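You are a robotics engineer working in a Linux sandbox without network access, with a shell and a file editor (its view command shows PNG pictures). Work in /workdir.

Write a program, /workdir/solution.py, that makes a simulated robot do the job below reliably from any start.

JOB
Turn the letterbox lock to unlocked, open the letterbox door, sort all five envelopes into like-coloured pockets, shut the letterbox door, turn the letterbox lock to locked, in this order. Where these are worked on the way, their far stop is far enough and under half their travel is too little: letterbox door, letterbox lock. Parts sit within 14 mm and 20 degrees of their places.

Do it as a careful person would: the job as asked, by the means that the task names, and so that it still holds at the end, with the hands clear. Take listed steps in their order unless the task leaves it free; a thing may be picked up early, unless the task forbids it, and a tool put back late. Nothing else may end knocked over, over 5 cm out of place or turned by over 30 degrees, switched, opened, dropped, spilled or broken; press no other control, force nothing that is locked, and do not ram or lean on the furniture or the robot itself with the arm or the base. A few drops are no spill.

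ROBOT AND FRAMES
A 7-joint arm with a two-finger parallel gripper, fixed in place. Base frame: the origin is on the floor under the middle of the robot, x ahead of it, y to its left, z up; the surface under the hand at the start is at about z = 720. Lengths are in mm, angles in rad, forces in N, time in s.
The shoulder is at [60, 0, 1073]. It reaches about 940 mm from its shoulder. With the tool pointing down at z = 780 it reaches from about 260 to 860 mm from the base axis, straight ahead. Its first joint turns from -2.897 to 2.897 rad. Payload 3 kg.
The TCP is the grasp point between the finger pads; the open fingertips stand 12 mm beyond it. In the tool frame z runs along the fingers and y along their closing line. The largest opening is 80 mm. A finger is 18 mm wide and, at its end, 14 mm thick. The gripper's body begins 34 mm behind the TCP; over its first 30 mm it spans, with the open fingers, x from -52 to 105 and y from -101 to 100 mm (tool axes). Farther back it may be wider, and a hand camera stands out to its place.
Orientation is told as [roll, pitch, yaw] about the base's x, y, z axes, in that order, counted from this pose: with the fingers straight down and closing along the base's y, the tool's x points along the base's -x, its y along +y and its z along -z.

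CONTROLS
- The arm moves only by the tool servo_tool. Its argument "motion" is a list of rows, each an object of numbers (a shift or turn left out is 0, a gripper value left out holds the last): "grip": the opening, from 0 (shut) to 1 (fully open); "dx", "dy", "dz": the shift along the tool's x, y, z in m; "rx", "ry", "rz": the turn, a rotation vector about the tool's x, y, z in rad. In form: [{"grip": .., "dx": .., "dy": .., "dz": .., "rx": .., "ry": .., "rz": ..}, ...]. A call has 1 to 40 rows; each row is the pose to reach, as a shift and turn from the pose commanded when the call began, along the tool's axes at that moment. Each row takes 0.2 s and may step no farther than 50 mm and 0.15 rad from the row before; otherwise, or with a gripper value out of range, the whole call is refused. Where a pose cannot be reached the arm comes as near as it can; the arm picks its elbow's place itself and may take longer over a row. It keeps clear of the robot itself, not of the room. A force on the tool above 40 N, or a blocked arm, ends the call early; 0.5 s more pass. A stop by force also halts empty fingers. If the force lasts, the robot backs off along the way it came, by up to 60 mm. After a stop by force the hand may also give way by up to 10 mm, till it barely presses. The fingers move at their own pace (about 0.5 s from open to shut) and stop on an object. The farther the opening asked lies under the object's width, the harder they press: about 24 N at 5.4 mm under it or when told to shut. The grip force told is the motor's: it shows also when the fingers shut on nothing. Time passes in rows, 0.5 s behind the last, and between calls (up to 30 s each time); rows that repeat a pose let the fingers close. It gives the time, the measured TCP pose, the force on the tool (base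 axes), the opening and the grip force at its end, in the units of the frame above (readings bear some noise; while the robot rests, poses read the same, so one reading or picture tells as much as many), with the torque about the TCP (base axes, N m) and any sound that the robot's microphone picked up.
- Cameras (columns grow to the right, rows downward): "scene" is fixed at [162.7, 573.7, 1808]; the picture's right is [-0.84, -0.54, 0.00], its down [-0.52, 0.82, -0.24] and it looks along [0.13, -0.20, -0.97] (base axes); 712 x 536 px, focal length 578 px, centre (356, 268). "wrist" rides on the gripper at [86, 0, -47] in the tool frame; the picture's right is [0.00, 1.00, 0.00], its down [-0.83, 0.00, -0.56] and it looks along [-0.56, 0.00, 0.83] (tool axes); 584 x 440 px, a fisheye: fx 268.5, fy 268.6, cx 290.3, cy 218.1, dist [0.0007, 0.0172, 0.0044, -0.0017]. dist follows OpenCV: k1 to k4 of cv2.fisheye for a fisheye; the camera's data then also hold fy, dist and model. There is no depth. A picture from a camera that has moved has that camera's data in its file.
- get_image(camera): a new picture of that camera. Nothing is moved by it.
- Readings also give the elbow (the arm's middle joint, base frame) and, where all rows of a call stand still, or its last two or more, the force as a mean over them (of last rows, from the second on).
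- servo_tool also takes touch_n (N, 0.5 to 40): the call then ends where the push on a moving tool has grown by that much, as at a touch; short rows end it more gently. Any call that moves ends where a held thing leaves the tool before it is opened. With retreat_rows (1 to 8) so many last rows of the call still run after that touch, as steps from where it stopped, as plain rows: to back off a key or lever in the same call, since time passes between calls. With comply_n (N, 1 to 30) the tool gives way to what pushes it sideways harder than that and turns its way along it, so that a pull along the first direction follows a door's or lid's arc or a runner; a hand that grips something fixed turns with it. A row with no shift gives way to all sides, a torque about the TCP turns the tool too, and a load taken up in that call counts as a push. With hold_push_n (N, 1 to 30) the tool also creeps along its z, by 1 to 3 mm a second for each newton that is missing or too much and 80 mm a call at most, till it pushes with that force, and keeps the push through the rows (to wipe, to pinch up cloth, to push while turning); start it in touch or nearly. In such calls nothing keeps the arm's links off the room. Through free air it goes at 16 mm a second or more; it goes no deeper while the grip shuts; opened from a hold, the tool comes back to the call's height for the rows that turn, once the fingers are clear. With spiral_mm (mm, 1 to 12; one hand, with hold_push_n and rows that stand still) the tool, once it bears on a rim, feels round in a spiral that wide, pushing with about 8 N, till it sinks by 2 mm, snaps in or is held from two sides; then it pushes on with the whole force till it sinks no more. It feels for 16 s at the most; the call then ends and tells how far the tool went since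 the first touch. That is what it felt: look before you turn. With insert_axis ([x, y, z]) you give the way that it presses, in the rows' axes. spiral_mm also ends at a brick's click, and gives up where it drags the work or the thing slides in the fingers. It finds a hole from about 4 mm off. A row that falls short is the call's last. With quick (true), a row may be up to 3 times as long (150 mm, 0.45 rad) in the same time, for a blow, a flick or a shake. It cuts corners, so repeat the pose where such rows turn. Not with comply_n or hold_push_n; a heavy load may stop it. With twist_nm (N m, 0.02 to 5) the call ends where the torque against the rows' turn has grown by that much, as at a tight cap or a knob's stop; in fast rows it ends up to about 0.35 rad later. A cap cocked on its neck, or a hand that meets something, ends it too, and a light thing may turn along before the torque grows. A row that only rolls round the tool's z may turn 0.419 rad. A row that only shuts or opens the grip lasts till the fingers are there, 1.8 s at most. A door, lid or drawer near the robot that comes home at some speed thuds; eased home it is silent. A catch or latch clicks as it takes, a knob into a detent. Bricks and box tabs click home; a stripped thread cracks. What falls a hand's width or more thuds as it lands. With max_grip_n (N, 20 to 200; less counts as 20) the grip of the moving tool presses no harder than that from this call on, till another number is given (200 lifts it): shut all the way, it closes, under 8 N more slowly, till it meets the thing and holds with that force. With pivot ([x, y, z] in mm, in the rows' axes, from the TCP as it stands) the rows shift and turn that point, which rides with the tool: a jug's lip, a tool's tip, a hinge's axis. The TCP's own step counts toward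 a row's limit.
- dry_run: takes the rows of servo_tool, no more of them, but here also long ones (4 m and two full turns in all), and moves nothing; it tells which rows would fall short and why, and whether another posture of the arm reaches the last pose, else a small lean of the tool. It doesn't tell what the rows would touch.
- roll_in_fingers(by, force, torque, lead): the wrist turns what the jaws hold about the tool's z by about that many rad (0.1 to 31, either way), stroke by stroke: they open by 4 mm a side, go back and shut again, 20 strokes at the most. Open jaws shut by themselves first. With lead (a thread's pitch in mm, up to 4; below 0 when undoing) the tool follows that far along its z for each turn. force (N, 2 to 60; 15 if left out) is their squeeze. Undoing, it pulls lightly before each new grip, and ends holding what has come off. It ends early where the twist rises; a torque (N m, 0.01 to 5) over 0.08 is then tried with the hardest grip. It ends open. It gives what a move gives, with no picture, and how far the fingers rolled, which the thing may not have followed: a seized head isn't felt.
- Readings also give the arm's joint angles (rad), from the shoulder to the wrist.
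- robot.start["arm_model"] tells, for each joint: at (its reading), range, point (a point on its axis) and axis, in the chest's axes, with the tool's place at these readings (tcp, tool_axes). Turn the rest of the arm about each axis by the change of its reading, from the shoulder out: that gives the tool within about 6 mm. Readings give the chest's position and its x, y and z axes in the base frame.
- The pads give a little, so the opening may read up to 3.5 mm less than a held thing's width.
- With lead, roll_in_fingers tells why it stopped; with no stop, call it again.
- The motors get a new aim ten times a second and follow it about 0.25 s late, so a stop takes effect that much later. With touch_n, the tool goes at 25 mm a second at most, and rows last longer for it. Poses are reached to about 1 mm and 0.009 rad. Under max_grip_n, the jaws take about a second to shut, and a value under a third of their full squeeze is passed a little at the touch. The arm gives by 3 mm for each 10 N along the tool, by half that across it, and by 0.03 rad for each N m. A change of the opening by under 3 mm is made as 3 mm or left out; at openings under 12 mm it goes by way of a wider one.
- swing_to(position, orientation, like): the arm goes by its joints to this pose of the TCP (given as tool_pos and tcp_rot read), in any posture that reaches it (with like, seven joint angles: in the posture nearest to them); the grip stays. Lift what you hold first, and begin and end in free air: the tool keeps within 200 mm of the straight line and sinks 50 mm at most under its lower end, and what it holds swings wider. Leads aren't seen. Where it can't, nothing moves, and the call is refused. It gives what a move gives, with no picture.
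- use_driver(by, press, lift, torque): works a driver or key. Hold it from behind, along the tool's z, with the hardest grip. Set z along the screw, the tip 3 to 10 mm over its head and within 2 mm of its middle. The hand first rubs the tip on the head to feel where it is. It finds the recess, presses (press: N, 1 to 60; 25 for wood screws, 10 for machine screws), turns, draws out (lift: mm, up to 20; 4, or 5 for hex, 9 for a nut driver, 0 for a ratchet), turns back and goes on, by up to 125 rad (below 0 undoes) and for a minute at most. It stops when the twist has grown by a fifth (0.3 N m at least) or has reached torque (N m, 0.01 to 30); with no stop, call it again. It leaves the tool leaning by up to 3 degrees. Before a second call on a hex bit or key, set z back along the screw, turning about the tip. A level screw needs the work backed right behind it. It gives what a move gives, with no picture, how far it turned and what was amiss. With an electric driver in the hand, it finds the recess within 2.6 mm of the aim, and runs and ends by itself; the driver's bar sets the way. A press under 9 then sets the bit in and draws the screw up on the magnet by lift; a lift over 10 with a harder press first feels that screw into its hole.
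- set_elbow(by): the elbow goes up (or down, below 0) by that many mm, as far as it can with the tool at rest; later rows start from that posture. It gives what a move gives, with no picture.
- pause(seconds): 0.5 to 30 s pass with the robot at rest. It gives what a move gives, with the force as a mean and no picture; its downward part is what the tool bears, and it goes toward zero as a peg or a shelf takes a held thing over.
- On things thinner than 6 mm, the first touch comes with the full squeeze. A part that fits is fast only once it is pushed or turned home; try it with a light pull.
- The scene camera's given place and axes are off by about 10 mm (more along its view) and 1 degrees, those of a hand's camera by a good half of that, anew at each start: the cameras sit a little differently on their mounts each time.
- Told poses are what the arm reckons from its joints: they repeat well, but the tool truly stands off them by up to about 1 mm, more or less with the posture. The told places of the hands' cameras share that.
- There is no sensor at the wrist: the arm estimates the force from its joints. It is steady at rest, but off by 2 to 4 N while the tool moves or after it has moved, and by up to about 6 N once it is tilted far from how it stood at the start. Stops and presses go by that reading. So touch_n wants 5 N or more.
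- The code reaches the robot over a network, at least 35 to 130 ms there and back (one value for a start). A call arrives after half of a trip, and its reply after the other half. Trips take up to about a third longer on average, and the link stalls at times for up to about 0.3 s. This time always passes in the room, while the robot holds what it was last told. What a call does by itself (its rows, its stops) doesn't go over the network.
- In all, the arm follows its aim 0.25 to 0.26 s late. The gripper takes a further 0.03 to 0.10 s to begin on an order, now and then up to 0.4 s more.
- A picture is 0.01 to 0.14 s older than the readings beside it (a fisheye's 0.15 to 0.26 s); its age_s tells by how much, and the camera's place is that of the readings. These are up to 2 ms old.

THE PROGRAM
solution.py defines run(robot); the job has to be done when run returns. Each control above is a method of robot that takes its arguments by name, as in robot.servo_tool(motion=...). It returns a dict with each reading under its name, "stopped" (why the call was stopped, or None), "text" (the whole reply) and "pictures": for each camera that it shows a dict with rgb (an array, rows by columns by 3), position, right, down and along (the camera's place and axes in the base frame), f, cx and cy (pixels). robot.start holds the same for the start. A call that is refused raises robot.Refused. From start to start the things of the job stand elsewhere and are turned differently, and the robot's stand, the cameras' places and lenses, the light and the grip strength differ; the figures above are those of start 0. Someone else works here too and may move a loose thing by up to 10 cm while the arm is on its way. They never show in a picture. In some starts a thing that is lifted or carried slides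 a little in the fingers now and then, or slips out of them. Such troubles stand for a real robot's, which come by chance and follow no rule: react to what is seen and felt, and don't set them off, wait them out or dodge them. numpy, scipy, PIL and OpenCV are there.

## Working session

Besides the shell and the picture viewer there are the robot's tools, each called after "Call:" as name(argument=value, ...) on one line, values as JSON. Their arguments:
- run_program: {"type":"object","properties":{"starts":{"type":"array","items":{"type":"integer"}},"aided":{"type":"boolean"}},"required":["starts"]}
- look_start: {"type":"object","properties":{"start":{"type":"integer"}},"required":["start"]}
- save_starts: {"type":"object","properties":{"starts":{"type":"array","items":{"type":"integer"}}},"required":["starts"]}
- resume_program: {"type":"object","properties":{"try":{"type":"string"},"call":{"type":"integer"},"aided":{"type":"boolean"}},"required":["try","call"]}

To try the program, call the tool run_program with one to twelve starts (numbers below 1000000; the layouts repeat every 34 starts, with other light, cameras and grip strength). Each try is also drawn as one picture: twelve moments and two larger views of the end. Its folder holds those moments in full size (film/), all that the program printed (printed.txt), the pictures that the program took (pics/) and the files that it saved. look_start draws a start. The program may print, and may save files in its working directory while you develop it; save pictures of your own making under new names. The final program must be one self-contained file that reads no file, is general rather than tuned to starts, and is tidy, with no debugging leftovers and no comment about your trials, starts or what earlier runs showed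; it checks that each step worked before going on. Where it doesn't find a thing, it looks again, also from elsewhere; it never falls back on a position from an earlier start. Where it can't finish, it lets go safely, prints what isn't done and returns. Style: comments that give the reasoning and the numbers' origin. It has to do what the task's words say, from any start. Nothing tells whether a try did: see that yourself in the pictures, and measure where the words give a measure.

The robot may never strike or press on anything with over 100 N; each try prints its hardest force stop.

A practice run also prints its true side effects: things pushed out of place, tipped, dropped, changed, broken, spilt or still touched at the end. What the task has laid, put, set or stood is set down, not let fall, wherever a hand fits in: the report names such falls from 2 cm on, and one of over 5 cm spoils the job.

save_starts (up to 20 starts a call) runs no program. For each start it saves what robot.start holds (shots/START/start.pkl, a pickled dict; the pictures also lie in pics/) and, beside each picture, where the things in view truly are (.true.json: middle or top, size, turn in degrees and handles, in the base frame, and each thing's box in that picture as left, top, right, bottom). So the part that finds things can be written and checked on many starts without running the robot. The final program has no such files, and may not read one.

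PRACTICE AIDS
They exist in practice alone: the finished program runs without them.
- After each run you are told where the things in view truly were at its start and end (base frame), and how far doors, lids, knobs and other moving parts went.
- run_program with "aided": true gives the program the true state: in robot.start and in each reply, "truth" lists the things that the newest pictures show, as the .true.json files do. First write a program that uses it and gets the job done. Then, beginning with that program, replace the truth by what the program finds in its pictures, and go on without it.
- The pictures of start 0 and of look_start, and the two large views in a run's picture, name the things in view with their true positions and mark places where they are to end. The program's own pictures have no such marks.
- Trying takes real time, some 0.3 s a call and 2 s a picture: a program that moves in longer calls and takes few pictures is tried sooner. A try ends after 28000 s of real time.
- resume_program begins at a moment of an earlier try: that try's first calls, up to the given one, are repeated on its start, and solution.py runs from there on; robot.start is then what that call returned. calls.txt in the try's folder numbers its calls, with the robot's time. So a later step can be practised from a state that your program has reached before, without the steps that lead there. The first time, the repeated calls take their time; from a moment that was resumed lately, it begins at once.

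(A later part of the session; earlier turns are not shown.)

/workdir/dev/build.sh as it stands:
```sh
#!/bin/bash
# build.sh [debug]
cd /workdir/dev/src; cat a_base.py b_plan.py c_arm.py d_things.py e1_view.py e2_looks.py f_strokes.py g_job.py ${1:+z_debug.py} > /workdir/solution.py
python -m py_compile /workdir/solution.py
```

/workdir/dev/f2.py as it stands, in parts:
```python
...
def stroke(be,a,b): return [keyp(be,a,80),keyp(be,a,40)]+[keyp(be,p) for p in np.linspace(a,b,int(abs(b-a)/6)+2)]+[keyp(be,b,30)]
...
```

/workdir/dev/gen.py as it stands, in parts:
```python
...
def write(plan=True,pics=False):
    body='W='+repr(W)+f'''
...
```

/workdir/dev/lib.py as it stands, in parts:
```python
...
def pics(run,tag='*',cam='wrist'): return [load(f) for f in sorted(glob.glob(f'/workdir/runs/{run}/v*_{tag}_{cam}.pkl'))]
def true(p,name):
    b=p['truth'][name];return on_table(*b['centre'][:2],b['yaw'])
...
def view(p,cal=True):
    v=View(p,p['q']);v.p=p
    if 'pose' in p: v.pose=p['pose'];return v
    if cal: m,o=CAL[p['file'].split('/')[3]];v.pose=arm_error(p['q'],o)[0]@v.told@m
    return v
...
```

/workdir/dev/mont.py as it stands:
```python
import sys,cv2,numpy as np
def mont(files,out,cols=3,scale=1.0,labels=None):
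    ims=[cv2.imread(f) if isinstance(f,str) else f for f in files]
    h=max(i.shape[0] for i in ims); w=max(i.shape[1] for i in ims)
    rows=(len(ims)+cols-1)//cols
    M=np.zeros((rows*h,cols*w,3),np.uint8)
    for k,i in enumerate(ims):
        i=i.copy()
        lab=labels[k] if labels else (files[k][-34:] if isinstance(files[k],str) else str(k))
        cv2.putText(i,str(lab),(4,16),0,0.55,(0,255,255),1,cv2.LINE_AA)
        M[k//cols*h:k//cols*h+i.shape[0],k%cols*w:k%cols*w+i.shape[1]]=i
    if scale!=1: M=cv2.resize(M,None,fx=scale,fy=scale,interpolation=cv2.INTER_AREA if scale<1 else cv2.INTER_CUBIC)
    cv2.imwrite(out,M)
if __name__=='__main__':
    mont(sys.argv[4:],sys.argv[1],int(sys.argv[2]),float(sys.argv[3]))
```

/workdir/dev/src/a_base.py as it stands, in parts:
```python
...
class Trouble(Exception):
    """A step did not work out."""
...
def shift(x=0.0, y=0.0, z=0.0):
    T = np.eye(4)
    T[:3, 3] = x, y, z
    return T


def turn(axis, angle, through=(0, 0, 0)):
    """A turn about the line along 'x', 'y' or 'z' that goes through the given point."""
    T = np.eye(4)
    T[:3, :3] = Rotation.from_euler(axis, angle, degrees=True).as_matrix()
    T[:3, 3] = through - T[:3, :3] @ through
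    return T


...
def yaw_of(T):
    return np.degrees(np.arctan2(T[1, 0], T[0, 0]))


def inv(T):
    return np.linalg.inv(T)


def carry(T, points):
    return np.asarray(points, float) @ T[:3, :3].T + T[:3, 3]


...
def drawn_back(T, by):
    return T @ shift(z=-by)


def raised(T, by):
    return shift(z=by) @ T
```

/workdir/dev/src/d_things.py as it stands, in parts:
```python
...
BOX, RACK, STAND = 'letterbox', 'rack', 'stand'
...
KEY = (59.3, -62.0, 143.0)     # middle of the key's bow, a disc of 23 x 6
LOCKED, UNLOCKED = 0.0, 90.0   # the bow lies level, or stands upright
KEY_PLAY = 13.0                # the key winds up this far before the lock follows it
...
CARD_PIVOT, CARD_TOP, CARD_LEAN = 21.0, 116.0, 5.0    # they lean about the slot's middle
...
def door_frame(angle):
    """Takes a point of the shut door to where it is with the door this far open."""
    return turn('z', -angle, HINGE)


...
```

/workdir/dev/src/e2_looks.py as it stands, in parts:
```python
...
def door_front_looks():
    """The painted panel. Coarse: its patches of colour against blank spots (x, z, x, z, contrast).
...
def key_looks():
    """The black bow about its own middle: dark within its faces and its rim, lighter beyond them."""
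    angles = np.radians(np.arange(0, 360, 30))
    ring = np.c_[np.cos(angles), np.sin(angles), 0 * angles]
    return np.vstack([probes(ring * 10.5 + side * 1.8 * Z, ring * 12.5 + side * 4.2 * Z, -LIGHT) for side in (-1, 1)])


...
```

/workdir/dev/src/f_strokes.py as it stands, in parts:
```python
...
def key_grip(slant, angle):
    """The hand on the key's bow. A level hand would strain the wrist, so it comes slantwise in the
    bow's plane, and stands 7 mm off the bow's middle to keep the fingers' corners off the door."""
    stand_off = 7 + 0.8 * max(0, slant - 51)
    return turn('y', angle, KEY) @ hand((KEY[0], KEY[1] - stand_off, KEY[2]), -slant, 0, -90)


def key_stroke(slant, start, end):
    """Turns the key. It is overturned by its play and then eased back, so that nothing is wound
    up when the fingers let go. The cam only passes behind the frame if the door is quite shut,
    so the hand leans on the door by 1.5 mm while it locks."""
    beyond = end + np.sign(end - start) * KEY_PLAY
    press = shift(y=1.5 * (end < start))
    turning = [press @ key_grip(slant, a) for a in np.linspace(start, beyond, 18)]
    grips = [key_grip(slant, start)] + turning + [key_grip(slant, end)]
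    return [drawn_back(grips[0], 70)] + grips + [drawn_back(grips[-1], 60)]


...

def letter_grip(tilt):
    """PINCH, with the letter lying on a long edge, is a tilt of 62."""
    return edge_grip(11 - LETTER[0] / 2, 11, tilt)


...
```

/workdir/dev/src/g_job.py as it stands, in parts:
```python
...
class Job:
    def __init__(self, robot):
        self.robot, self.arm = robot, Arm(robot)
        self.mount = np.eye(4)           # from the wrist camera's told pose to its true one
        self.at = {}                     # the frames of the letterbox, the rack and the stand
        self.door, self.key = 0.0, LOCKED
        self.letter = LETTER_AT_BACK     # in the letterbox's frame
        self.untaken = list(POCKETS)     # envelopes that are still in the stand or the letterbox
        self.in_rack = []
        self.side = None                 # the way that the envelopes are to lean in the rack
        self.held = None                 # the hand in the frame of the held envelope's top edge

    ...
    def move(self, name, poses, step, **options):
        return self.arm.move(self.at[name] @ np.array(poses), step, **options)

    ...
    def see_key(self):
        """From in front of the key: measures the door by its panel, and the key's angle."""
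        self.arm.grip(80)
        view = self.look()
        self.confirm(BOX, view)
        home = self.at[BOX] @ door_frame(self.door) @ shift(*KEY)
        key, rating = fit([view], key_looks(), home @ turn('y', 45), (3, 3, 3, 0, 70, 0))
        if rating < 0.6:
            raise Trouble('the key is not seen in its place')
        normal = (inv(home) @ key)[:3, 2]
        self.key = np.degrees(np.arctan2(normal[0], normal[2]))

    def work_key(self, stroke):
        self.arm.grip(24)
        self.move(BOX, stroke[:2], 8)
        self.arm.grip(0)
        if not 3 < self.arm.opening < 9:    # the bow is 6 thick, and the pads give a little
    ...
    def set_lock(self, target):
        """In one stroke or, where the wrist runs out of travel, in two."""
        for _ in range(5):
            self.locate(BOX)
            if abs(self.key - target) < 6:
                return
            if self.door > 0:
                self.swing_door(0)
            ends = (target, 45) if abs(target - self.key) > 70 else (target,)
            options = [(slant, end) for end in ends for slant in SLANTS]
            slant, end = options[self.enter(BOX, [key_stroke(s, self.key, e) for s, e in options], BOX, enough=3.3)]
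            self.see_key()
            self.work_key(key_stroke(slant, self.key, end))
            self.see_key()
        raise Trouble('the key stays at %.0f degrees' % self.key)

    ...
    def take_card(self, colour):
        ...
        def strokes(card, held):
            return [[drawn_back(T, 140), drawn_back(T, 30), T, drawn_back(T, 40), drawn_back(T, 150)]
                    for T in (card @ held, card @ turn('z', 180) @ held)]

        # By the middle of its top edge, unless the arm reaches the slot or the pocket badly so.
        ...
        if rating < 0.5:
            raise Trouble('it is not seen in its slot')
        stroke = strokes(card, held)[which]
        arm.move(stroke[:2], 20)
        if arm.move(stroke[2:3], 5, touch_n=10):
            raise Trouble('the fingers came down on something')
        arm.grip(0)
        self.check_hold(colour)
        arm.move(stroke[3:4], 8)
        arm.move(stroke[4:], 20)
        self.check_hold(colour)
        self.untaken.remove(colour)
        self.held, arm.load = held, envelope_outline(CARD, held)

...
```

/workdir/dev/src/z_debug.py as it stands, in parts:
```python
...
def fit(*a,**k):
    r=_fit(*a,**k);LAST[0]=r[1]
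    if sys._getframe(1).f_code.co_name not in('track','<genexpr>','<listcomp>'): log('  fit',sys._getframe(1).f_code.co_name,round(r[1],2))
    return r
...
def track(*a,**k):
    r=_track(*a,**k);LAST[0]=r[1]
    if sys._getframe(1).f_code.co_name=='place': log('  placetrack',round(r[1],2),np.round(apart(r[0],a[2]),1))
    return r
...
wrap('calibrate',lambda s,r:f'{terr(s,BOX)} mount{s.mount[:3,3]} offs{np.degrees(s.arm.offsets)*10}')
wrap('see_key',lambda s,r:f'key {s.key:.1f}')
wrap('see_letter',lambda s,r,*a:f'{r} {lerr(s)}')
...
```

```bash
cd /workdir; ls; ls tries 2>/dev/null | tail -20; ls -d */ 
```

```text
__pycache__
dev
pics
runs
shots
solution.py
start0
__pycache__/
dev/
pics/
runs/
shots/
start0/
```

```bash
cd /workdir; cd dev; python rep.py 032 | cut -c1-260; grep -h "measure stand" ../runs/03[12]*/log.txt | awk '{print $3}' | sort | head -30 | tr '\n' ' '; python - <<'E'
exec(open('lib.py').read())
for p in pics('032_start27','setlock*')+pics('032_start24','setlock*'):
    t=p['truth'];B=true(p,'letterbox')
    k=[n for n in t if 'key' in n]
    print(p['file'][-40:],[(inv(B)@[*t[n]['centre'],1])[:3] for n in k],[(t[n].get('tilt'),t[n].get('yaw')) for n in k],t['letterbox lock'].get('now'))
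print(t[k[0]]);print(list(t))
E
```

```text
032_start23 |let q0.63 mv6 e[1.2,3.0,2.3,1.0] |rac q0.55 mv2 e[0.5,0.5,0.0,0.2] |sta q0.39 mv4 e[2.7,1.2,0.0,0.2] _key0.78 card0.68 cket0.94 door0.60 keys -0.1 89.5 89.3 89.5 88.5 1.2
     | calibrate err[ 1.3 0.6 -0.7] -0.2 mount[-3.3 -4.8 3.9] offs[ 0. 0.1 -0.2 0.2 0.4 0.3 0. ] | END t577 op80.1 box[406.0, 709.0, 866.0] -45.0 0 door 0.1 lock 0.9 cpu 64 |  corner[ 2.4 -92. 224.4] err[-1.5 -1.4 1.3] tilt 109 lean 17.7 slew 31.4
     TROUBLE take_card.confirm measure the stand is not seen 0.1
     TROUBLE take_card.confirm measure the stand is not seen 0.09
     TROUBLE take_card.confirm measure the stand is not seen 0.09
     TROUBLE take_card.confirm measure the stand is not seen 0.09
     TROUBLE steepen_grip.confirm measure the stand is not seen 0.16
     TROUBLE steepen_grip.confirm measure the stand is not seen 0.16
     TROUBLE steepen_grip.confirm measure the stand is not seen 0.16
     TROUBLE steepen_grip.confirm measure the stand is not seen 0.16
032_start24 |let q0.62 mv6 e[1.6,2.4,1.0,1.9] |rac q0.42 mv4 e[1.2,1.9,0.0,1.8] |sta q0.43 mv3 e[2.6,1.4,0.0,0.5] _key0.46 card0.67 cket0.86 door0.63 keys 0.5 89.9 86.8 88.9 89.0 9.2 12.6 8.2 11.5 21.1
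     | calibrate err[ 0.1 0.4 -0.3] -0.3 mount[-5.1 -2.7 -0.8] offs[ 0. -0.4 0.2 0.4 0.6 0. 0. ] | END t770 op80.1 box[384.0, 668.0, 866.0] -52.0 0 door 0.1 lock 0.7 cpu 64 |  corner[ 2.8 -94.3 225.7] err[-1.3 -2.1 0.1] tilt 109 lean 17.8 slew 29.9
     STOP place.move.f stopped in row 10: the force on the tool changed by as much as was asked; the commanded pose now lie [0.1, 0.0, 3.1] [689.7, 422.2, 873.6]
     TROUBLE set_lock see_key the key is not seen in its place 0.6
     TROUBLE set_lock see_key the key is not seen in its place 0.6
     TROUBLE set_lock see_key the key is not seen in its place 0.56
     TROUBLE set_lock see_key the key is not seen in its place 0.46
032_start25 |let q0.64 mv2 e[2.2,1.3,1.5,1.2] |rac q0.37 mv2 e[3.5,0.5,0.0,1.1] |sta q0.46 mv3 e[2.4,2.6,0.0,0.2] _key0.83 card0.69 cket0.95 door0.47 keys -2.3 90.9 89.3 88.9 89.6 1.4
     | calibrate err[-1.5 0. -0.3] -0.1 mount[-2.6 2.6 15.6] offs[ 0. 0.3 -0.3 -0.1 -2.4 -0.2 0. ] | END t701 op80.1 box[489.0, 602.0, 866.0] -31.0 0 door 0.2 lock 1.7 cpu 63 |  corner[ -2.1 -89.3 224.4] err[ 0.6 0.6 -0.3] tilt 108 lean 17.1 slew 31.3
     TROUBLE  place the arm stopped short: out of reach 0.13
     STOP place.move.f stopped in row 13: the force on the tool changed by as much as was asked; the commanded pose now lie [2.4, -0.5, 0.5] [673.9, 340.6, 922.7]
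     STOP place.move.f stopped in row 11: the force on the tool changed by as much as was asked; the commanded pose now lie [0.9, -1.5, -0.2] [673.3, 342.3, 921.9]
     STOP place.move.f stopped in row 9: the force on the tool changed by as much as was asked; the commanded pose now lies [-0.1, -0.8, 1.3] [690.9, 341.0, 873.8]
     TROUBLE  place it does not go into its pocket 0.22
     STOP place.move.f stopped in row 10: the force on the tool changed by as much as was asked; the commanded pose now lie [2.2, 0.3, -0.1] [685.2, 339.9, 873.7]
     STOP place.move.f stopped in row 10: the force on the tool changed by as much as was asked; the commanded pose now lie [1.7, -2.2, 3.0] [679.1, 338.6, 874.2]
     STOP place.move.f stopped in row 8: the force on the tool changed by as much as was asked; the commanded pose now lies [2.6, -0.7, 2.0] [690.4, 343.1, 876.5]
     TROUBLE  place it does not go into its pocket 0.21
     STOP place.move.f stopped in row 10: the force on the tool changed by as much as was asked; the commanded pose now lie [1.3, 1.4, 1.5] [685.2, 339.7, 873.6]
     TROUBLE in_pocket.locate measure the rack is not seen 0.25
     TROUBLE in_pocket.locate measure the rack is not seen 0.19
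     TROUBLE take_card.confirm measure the stand is not seen 0.16
     TROUBLE take_card.confirm measure the stand is not seen 0.16
     TROUBLE take_card.confirm measure the stand is not seen 0.15
     TROUBLE take_card.confirm measure the stand is not seen 0.15
     STOP take_letter.move.move.f stopped in row 13: the arm was blocked (hand on something outside); the commanded pose is now the me [0.0, 1.2, -4.3] [435.6, 532.2, 822.6]
     TROUBLE  take_letter the arm stopped short: stopped in row 13: the arm was blocked (hand on something outside); the commanded pose is now the measured one 0.82
     TROUBLE steepen_grip.confirm measure the stand is not seen 0.14
     TROUBLE steepen_grip.confirm measure the stand is not seen 0.14
     TROUBLE steepen_grip.confirm measure the stand is not seen 0.15
032_start26 |let q0.63 mv4 e[2.1,1.6,1.1,1.5] |rac q0.61 mv2 e[3.0,0.5,0.0,0.4] |sta q0.37 mv4 e[3.8,1.8,0.0,0.6] _key0.75 card0.21 cket0.07 door0.45 keys 2.6 89.2 90.4 86.7 89.9 2.9
     | calibrate err[-1. -0.3 0.1] 0.4 mount[-4.5 1.3 -1.8] offs[ 0. -0.7 -0.6 0.1 0.3 -0.3 0. ] | END t579 op79.6 box[410.0, 704.0, 866.0] -70.0 0 door 0.2 lock 1.8 cpu 68 |  corner[ 1.7 -92.5 224.2] err[-0.8 -2.7 -0.9] tilt 108 lean 17.8 slew 30.4
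     STOP take_card.move.f stopped in row 5: the held thing left the tool; the commanded pose is now the measured one [0.7, -0.1, 1.3] [590.9, 280.2, 866.8]
     TROUBLE  take_card it slipped out of the fingers 0.68
     STOP take_card.move.f stopped in row 4: the held thing left the tool; the commanded pose is now the measured one [0.9, -0.6, -0.4] [546.7, 241.3, 922.5]
     TROUBLE  take_card it slipped out of the fingers 0.7
     TROUBLE take_card.confirm measure the stand is not seen 0.22
     TROUBLE take_card.confirm measure the stand is not seen 0.24
     TROUBLE take_card.confirm measure the stand is not seen 0.22
     TROUBLE  take_card it is not seen in its slot 0.21
     TROUBLE take_card.confirm measure the stand is not seen 0.35
     TROUBLE take_card.confirm measure the stand is not seen 0.35
     TROUBLE take_card.confirm measure the stand is not seen 0.35
     STOP steepen_grip.travel.<genexpr>.swing.f the held thing left the tool; the commanded pose is now the measured one [-0.8, 0.4, 2.8] [76.1, 551.8, 1058.4]
     TROUBLE  steepen_grip it slipped out of the fingers 0.74
     TROUBLE  sort it is not seen in its pocket 0.09
     TROUBLE  sort it is not seen in its pocket 0.11
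     TROUBLE  sort it is not seen in its pocket 0.07
032_start27 |let q0.59 mv5 e[2.0,2.6,3.0,1.4] |rac q0.50 mv2 e[3.2,2.1,0.0,0.6] |sta q0.46 mv4 e[3.7,3.1,0.0,0.6] _key0.70 card0.69 cket0.83 door0.39 keys -0.9 88.2 87.9 85.2 89.1 2.5
     | calibrate err[ 0.7 0.6 -1.9] -0.5 mount[-0.7 5.4 5.8] offs[ 0. 2.9 0.6 -0.5 -1.3 1.9 0. ] | END t597 op80.0 box[388.0, 696.0, 866.0] -68.0 0 door 0.2 lock 2.0 cpu 51 |  corner[ 0.9 -94.5 225.1] err[-2. -0.1 0.4] tilt 108 lean 17.7 slew 31.0
032_start28 |let q0.65 mv5 e[1.4,2.5,1.8,1.0] |rac q0.45 mv5 e[1.7,3.9,0.0,0.5] |sta q0.41 mv3 e[3.1,1.1,0.0,0.4] _key0.81 card0.71 cket0.75 door0.48 keys -1.7 90.7 89.3 94.4 91.0 1.7
     | calibrate err[-1.2 0.3 -0.7] -0.6 mount[-2.3 3.3 11. ] offs[ 0. -0.1 -0.2 -0.5 0.3 -0.8 0. ] | END t698 op79.9 box[423.0, 534.0, 866.0] -48.0 0 door 0.2 lock 0.0 cpu 76 |  corner[ -0.8 -90.9 223.8] err[0.6 0.4 0.1] tilt 109 lean 17.7 slew 32.0
q0.37 q0.39 q0.41 q0.43 q0.46 q0.46 q0.46 q0.47 q0.50 q0.50 q0.51 q0.51 q0.51 q0.51 q0.52 q0.52 q0.52 q0.52 q0.53 q0.53 q0.53 q0.59 q0.59 q0.61 q0.65 q0.68 q0.68 q0.70 q0.71 q0.74 032_start27/v11_setlock-locate_wrist.pkl [array([ 58.1, -53.7, 143. ])] [(2, 22.0)] 0.0
032_start27/v12_setlock-seekey_wrist.pkl [array([ 58.1, -53.7, 143. ])] [(2, 22.0)] 0.0
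032_start27/v13_setlock-seekey_wrist.pkl [array([ 59.4, -53.1, 143. ])] [(88, 21.0)] 87.9
032_start27/v14_setlock-locate_wrist.pkl [array([ 59.4, -53.1, 143. ])] [(88, 21.0)] 87.9
032_start27/v39_setlock-locate_wrist.pkl [array([ 59.1, -52.7, 143. ])] [(88, 19.0)] 87.9
032_start27/v40_setlock-seekey_wrist.pkl [array([ 59.1, -52.7, 143. ])] [(88, 19.0)] 87.9
032_start27/v41_setlock-seekey_wrist.pkl [array([ 58.1, -64.5, 142. ])] [(5, 20.0)] 2.0
032_start27/v42_setlock-locate_wrist.pkl [array([ 58.1, -64.5, 142. ])] [(5, 20.0)] 2.0
032_start24/v12_setlock-locate_wrist.pkl [array([ 58.6, -53.4, 143. ])] [(2, 38.0)] 0.0
032_start24/v13_setlock-seekey_wrist.pkl [array([ 58.6, -53.4, 143. ])] [(2, 38.0)] 0.0
032_start24/v14_setlock-seekey_wrist.pkl [array([ 59.2, -52.6, 142. ])] [(89, 37.0)] 88.2
032_start24/v15_setlock-locate_wrist.pkl [array([ 59.2, -52.6, 142. ])] [(89, 37.0)] 88.2
032_start24/v40_setlock-locate_wrist.pkl [array([ 58.3, -53.9, 142. ])] [(88, 36.0)] 88.2
032_start24/v41_setlock-seekey_wrist.pkl [array([ 58.3, -53.9, 142. ])] [(88, 36.0)] 88.2
032_start24/v42_setlock-seekey_wrist.pkl [array([ 61.1, -63.5, 141. ])] [(6, 46.0)] 1.9
032_start24/v43_setlock-locate_wrist.pkl [array([ 61.1, -63.5, 141. ])] [(6, 46.0)] 2.0
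032_start24/v44_setlock-seekey_wrist.pkl [array([ 61.1, -63.5, 141. ])] [(6, 46.0)] 2.0
032_start24/v45_setlock-seekey_wrist.pkl [array([ 61.9, -64.1, 141. ])] [(6, 47.0)] 0.1
032_start24/v46_setlock-locate_wrist.pkl [array([ 61.9, -64.1, 141. ])] [(6, 47.0)] 0.1
032_start24/v47_setlock-seekey_wrist.pkl [array([ 61.9, -64.1, 141. ])] [(6, 47.0)] 0.1
032_start24/v48_setlock-locate_wrist.pkl [array([ 61.9, -64.1, 141. ])] [(6, 47.0)] 0.1
032_start24/v49_setlock-seekey_wrist.pkl [array([ 61.9, -64.1, 141. ])] [(6, 47.0)] 0.1
032_start24/v50_setlock-seekey_wrist.pkl [array([ 61.5, -65.8, 141. ])] [(7, 51.0)] 0.5
032_start24/v51_setlock-locate_wrist.pkl [array([ 61.5, -65.8, 141. ])] [(7, 51.0)] 0.5
032_start24/v52_setlock-seekey_wrist.pkl [array([ 61.5, -65.8, 141. ])] [(7, 51.0)] 0.5
032_start24/v53_setlock-locate_wrist.pkl [array([ 61.5, -65.8, 141. ])] [(7, 51.0)] 0.5
032_start24/v54_setlock-seekey_wrist.pkl [array([ 61.5, -65.8, 141. ])] [(7, 51.0)] 0.5
032_start24/v55_setlock-seekey_wrist.pkl [array([ 62.3, -66.4, 139. ])] [(11, 52.0)] 0.7
{'name': 'black key', 'centre': [370.0, 578.0, 859.0], 'size': [40.0, 23.0, 6.0], 'yaw': 52.0, 'tilt': 11, 'foot_top_z': [852.0, 866.0]}
['letterbox door', 'sorting rack', 'red envelope', 'purple envelope', 'orange envelope', 'teal envelope', 'black key', 'brown envelope', 'letter stand', 'letterbox', 'letterbox lock', 'rubber stamp', 'ink pad', 'letter scale']
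```

```bash
cd /workdir/dev; python - <<'E'
import re
def sub(f,a,b):
    s=open(f).read();assert s.count(a)==1,(f,a,s.count(a));open(f,'w').write(s.replace(a,b))
sub('src/f_strokes.py','''def key_stroke(slant, start, end):
    """Turns the key. It is overturned by its play and then eased back, so that nothing is wound
    up when the fingers let go. The cam only passes behind the frame if the door is quite shut,
    so the hand leans on the door by 1.5 mm while it locks."""
    beyond = end + np.sign(end - start) * KEY_PLAY
    press = shift(y=1.5 * (end < start))
    turning = [press @ key_grip(slant, a) for a in np.linspace(start, beyond, 18)]
    grips = [key_grip(slant, start)] + turning + [key_grip(slant, end)]
    return [drawn_back(grips[0], 70)] + grips + [drawn_back(grips[-1], 60)]
''','''def key_stroke(slant, start, end, out=0.0):
    """Turns the key, which stands this far out of the lock. It is overturned by its play and then
    eased back, so that nothing is wound up when the fingers let go. All the while the hand leans
    inward a little: the cam only passes behind the frame if the door is quite shut, and at
    'locked' the least pull draws the key."""
    angles = [*np.linspace(start, end + np.sign(end - start) * KEY_PLAY, 18), end]
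    presses = np.linspace(1, 2.5, 19) if end < start else np.full(19, 0.7)
    grips = [shift(y=y) @ key_grip(slant, a) for y, a in zip([-out, *presses], [start, *angles])]
    return [drawn_back(grips[0], 70)] + grips + [drawn_back(grips[-1], 60)]
''')
sub('src/f_strokes.py','''def letter_grip(tilt):''','''def draw_stroke(card, held):
    """Down onto a card as it leans, and out with it. It is set upright about the middle of its slot
    first, because at its lean it jams there and lifts the stand."""
    up = CARD_TOP - CARD_PIVOT
    upright = shift(*carry(card, -up * Z)) @ turn('z', yaw_of(card)) @ shift(z=up) @ held
    at = card @ held
    return [drawn_back(at, 140), drawn_back(at, 30), at, upright, raised(upright, 40), raised(upright, 150)]


def letter_grip(tilt):''')
sub('src/g_job.py','''            return [[drawn_back(T, 140), drawn_back(T, 30), T, drawn_back(T, 40), drawn_back(T, 150)]
                    for T in (card @ held, card @ turn('z', 180) @ held)]
''','''            return [draw_stroke(card @ turn('z', flip), held) for flip in (0, 180)]
''')
sub('src/g_job.py','''        arm.move(stroke[3:4], 8)
        arm.move(stroke[4:], 20)
''','''        arm.move(stroke[3:5], 5)
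        arm.move(stroke[5:], 20)
''')
sub('src/g_job.py','''        self.door, self.key = 0.0, LOCKED
''','''        self.door, self.key, self.key_out = 0.0, LOCKED, 0.0
''')
sub('src/g_job.py','''        key, rating = fit([view], key_looks(), home @ turn('y', 45), (3, 3, 3, 0, 70, 0))
        if rating < 0.6:
            raise Trouble('the key is not seen in its place')
        normal = (inv(home) @ key)[:3, 2]
        self.key = np.degrees(np.arctan2(normal[0], normal[2]))
''','''        key, rating = fit([view], key_looks(), home @ turn('y', 45), (3, 3, 3, 0, 70, 0))
        # It can only be drawn at 'locked', and then hangs about 11 mm out of the lock.
        drawn, better = fit([view], key_looks(), home @ shift(0, -11, -2), (5, 3, 3, 0, 12, 0))
        if max(rating, better) < 0.55:
            raise Trouble('the key is not seen in its place')
        normal = (inv(home) @ key)[:3, 2]
        self.key, self.key_out = np.degrees(np.arctan2(normal[0], normal[2])), 0.0
        if better > rating + 0.03:
            self.key, self.key_out = LOCKED, -(inv(home) @ drawn)[1, 3]
''')
sub('src/g_job.py','self.work_key(key_stroke(slant, self.key, end))','self.work_key(key_stroke(slant, self.key, end, self.key_out))')
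sub('src/z_debug.py',"f'key {s.key:.1f}'","f'out {s.key_out:.1f} key {s.key:.1f}'")
E
python - <<'E'
exec(open('/workdir/dev/lib.py').read())
import glob
for r in sorted(glob.glob('/workdir/runs/03[12]_*')):
  o=r[-7:]
  for p in pics(r.split('/')[-1],'*seekey'):
    v=view(p);B=true(p,'letterbox');d=p['truth']['letterbox door']['now']
    at,_=track([v],door_front_looks(),p['at'][BOX]@door_frame(p['door']),3)
    home=at@shift(*KEY)
    k,a=fit([v], key_looks(), home @ turn('y', 45), (3, 3, 3, 0, 70, 0))
    k2,b=fit([v], key_looks(), home @ shift(0, -11, -2), (5, 3, 3, 0, 12, 0))
    o+=f" |{(inv(B@door_frame(d))@[*p['truth']['black key']['centre'],1])[1]+53:.0f} {a:.2f} {b:.2f}"
  print(o)
E
```

```text
start22 |0 0.83 0.80 |-0 0.81 0.46 |-0 0.78 0.45 |1 0.81 0.46 |-0 0.81 0.42 |-0 0.83 0.81
start23 |-1 0.89 0.87 |-0 0.82 0.51 |-0 0.81 0.50 |1 0.78 0.48 |-0 0.83 0.47 |0 0.88 0.86
start24 |-0 0.88 0.86 |0 0.83 0.41 |0 0.83 0.35 |0 0.75 0.30 |-1 0.79 0.37 |-10 0.68 0.84 |-10 0.68 0.81 |-11 0.69 0.82 |-11 0.60 0.77 |-11 0.64 0.78 |-13 0.60 0.75 |-13 0.56 0.69 |-13 0.61 0.67 |-13 0.46 0.49
start25 |-1 0.85 0.80 |0 0.86 0.48 |0 0.88 0.46 |-1 0.83 0.42 |0 0.86 0.48 |-9 0.87 0.87
start26 |0 0.84 0.82 |-0 0.76 0.40 |-0 0.76 0.39 |1 0.77 0.37 |-0 0.75 0.35 |-1 0.83 0.80
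start27 |-1 0.87 0.87 |1 0.84 0.34 |1 0.84 0.29 |0 0.70 0.29 |1 0.83 0.29 |-11 0.88 0.88
start28 |-1 0.87 0.86 |0 0.84 0.45 |0 0.87 0.35 |0 0.81 0.30 |-0 0.83 0.34 |-11 0.92 0.92
```

```bash
cd /workdir/dev; ./build.sh debug
```

```text
(no output)
```

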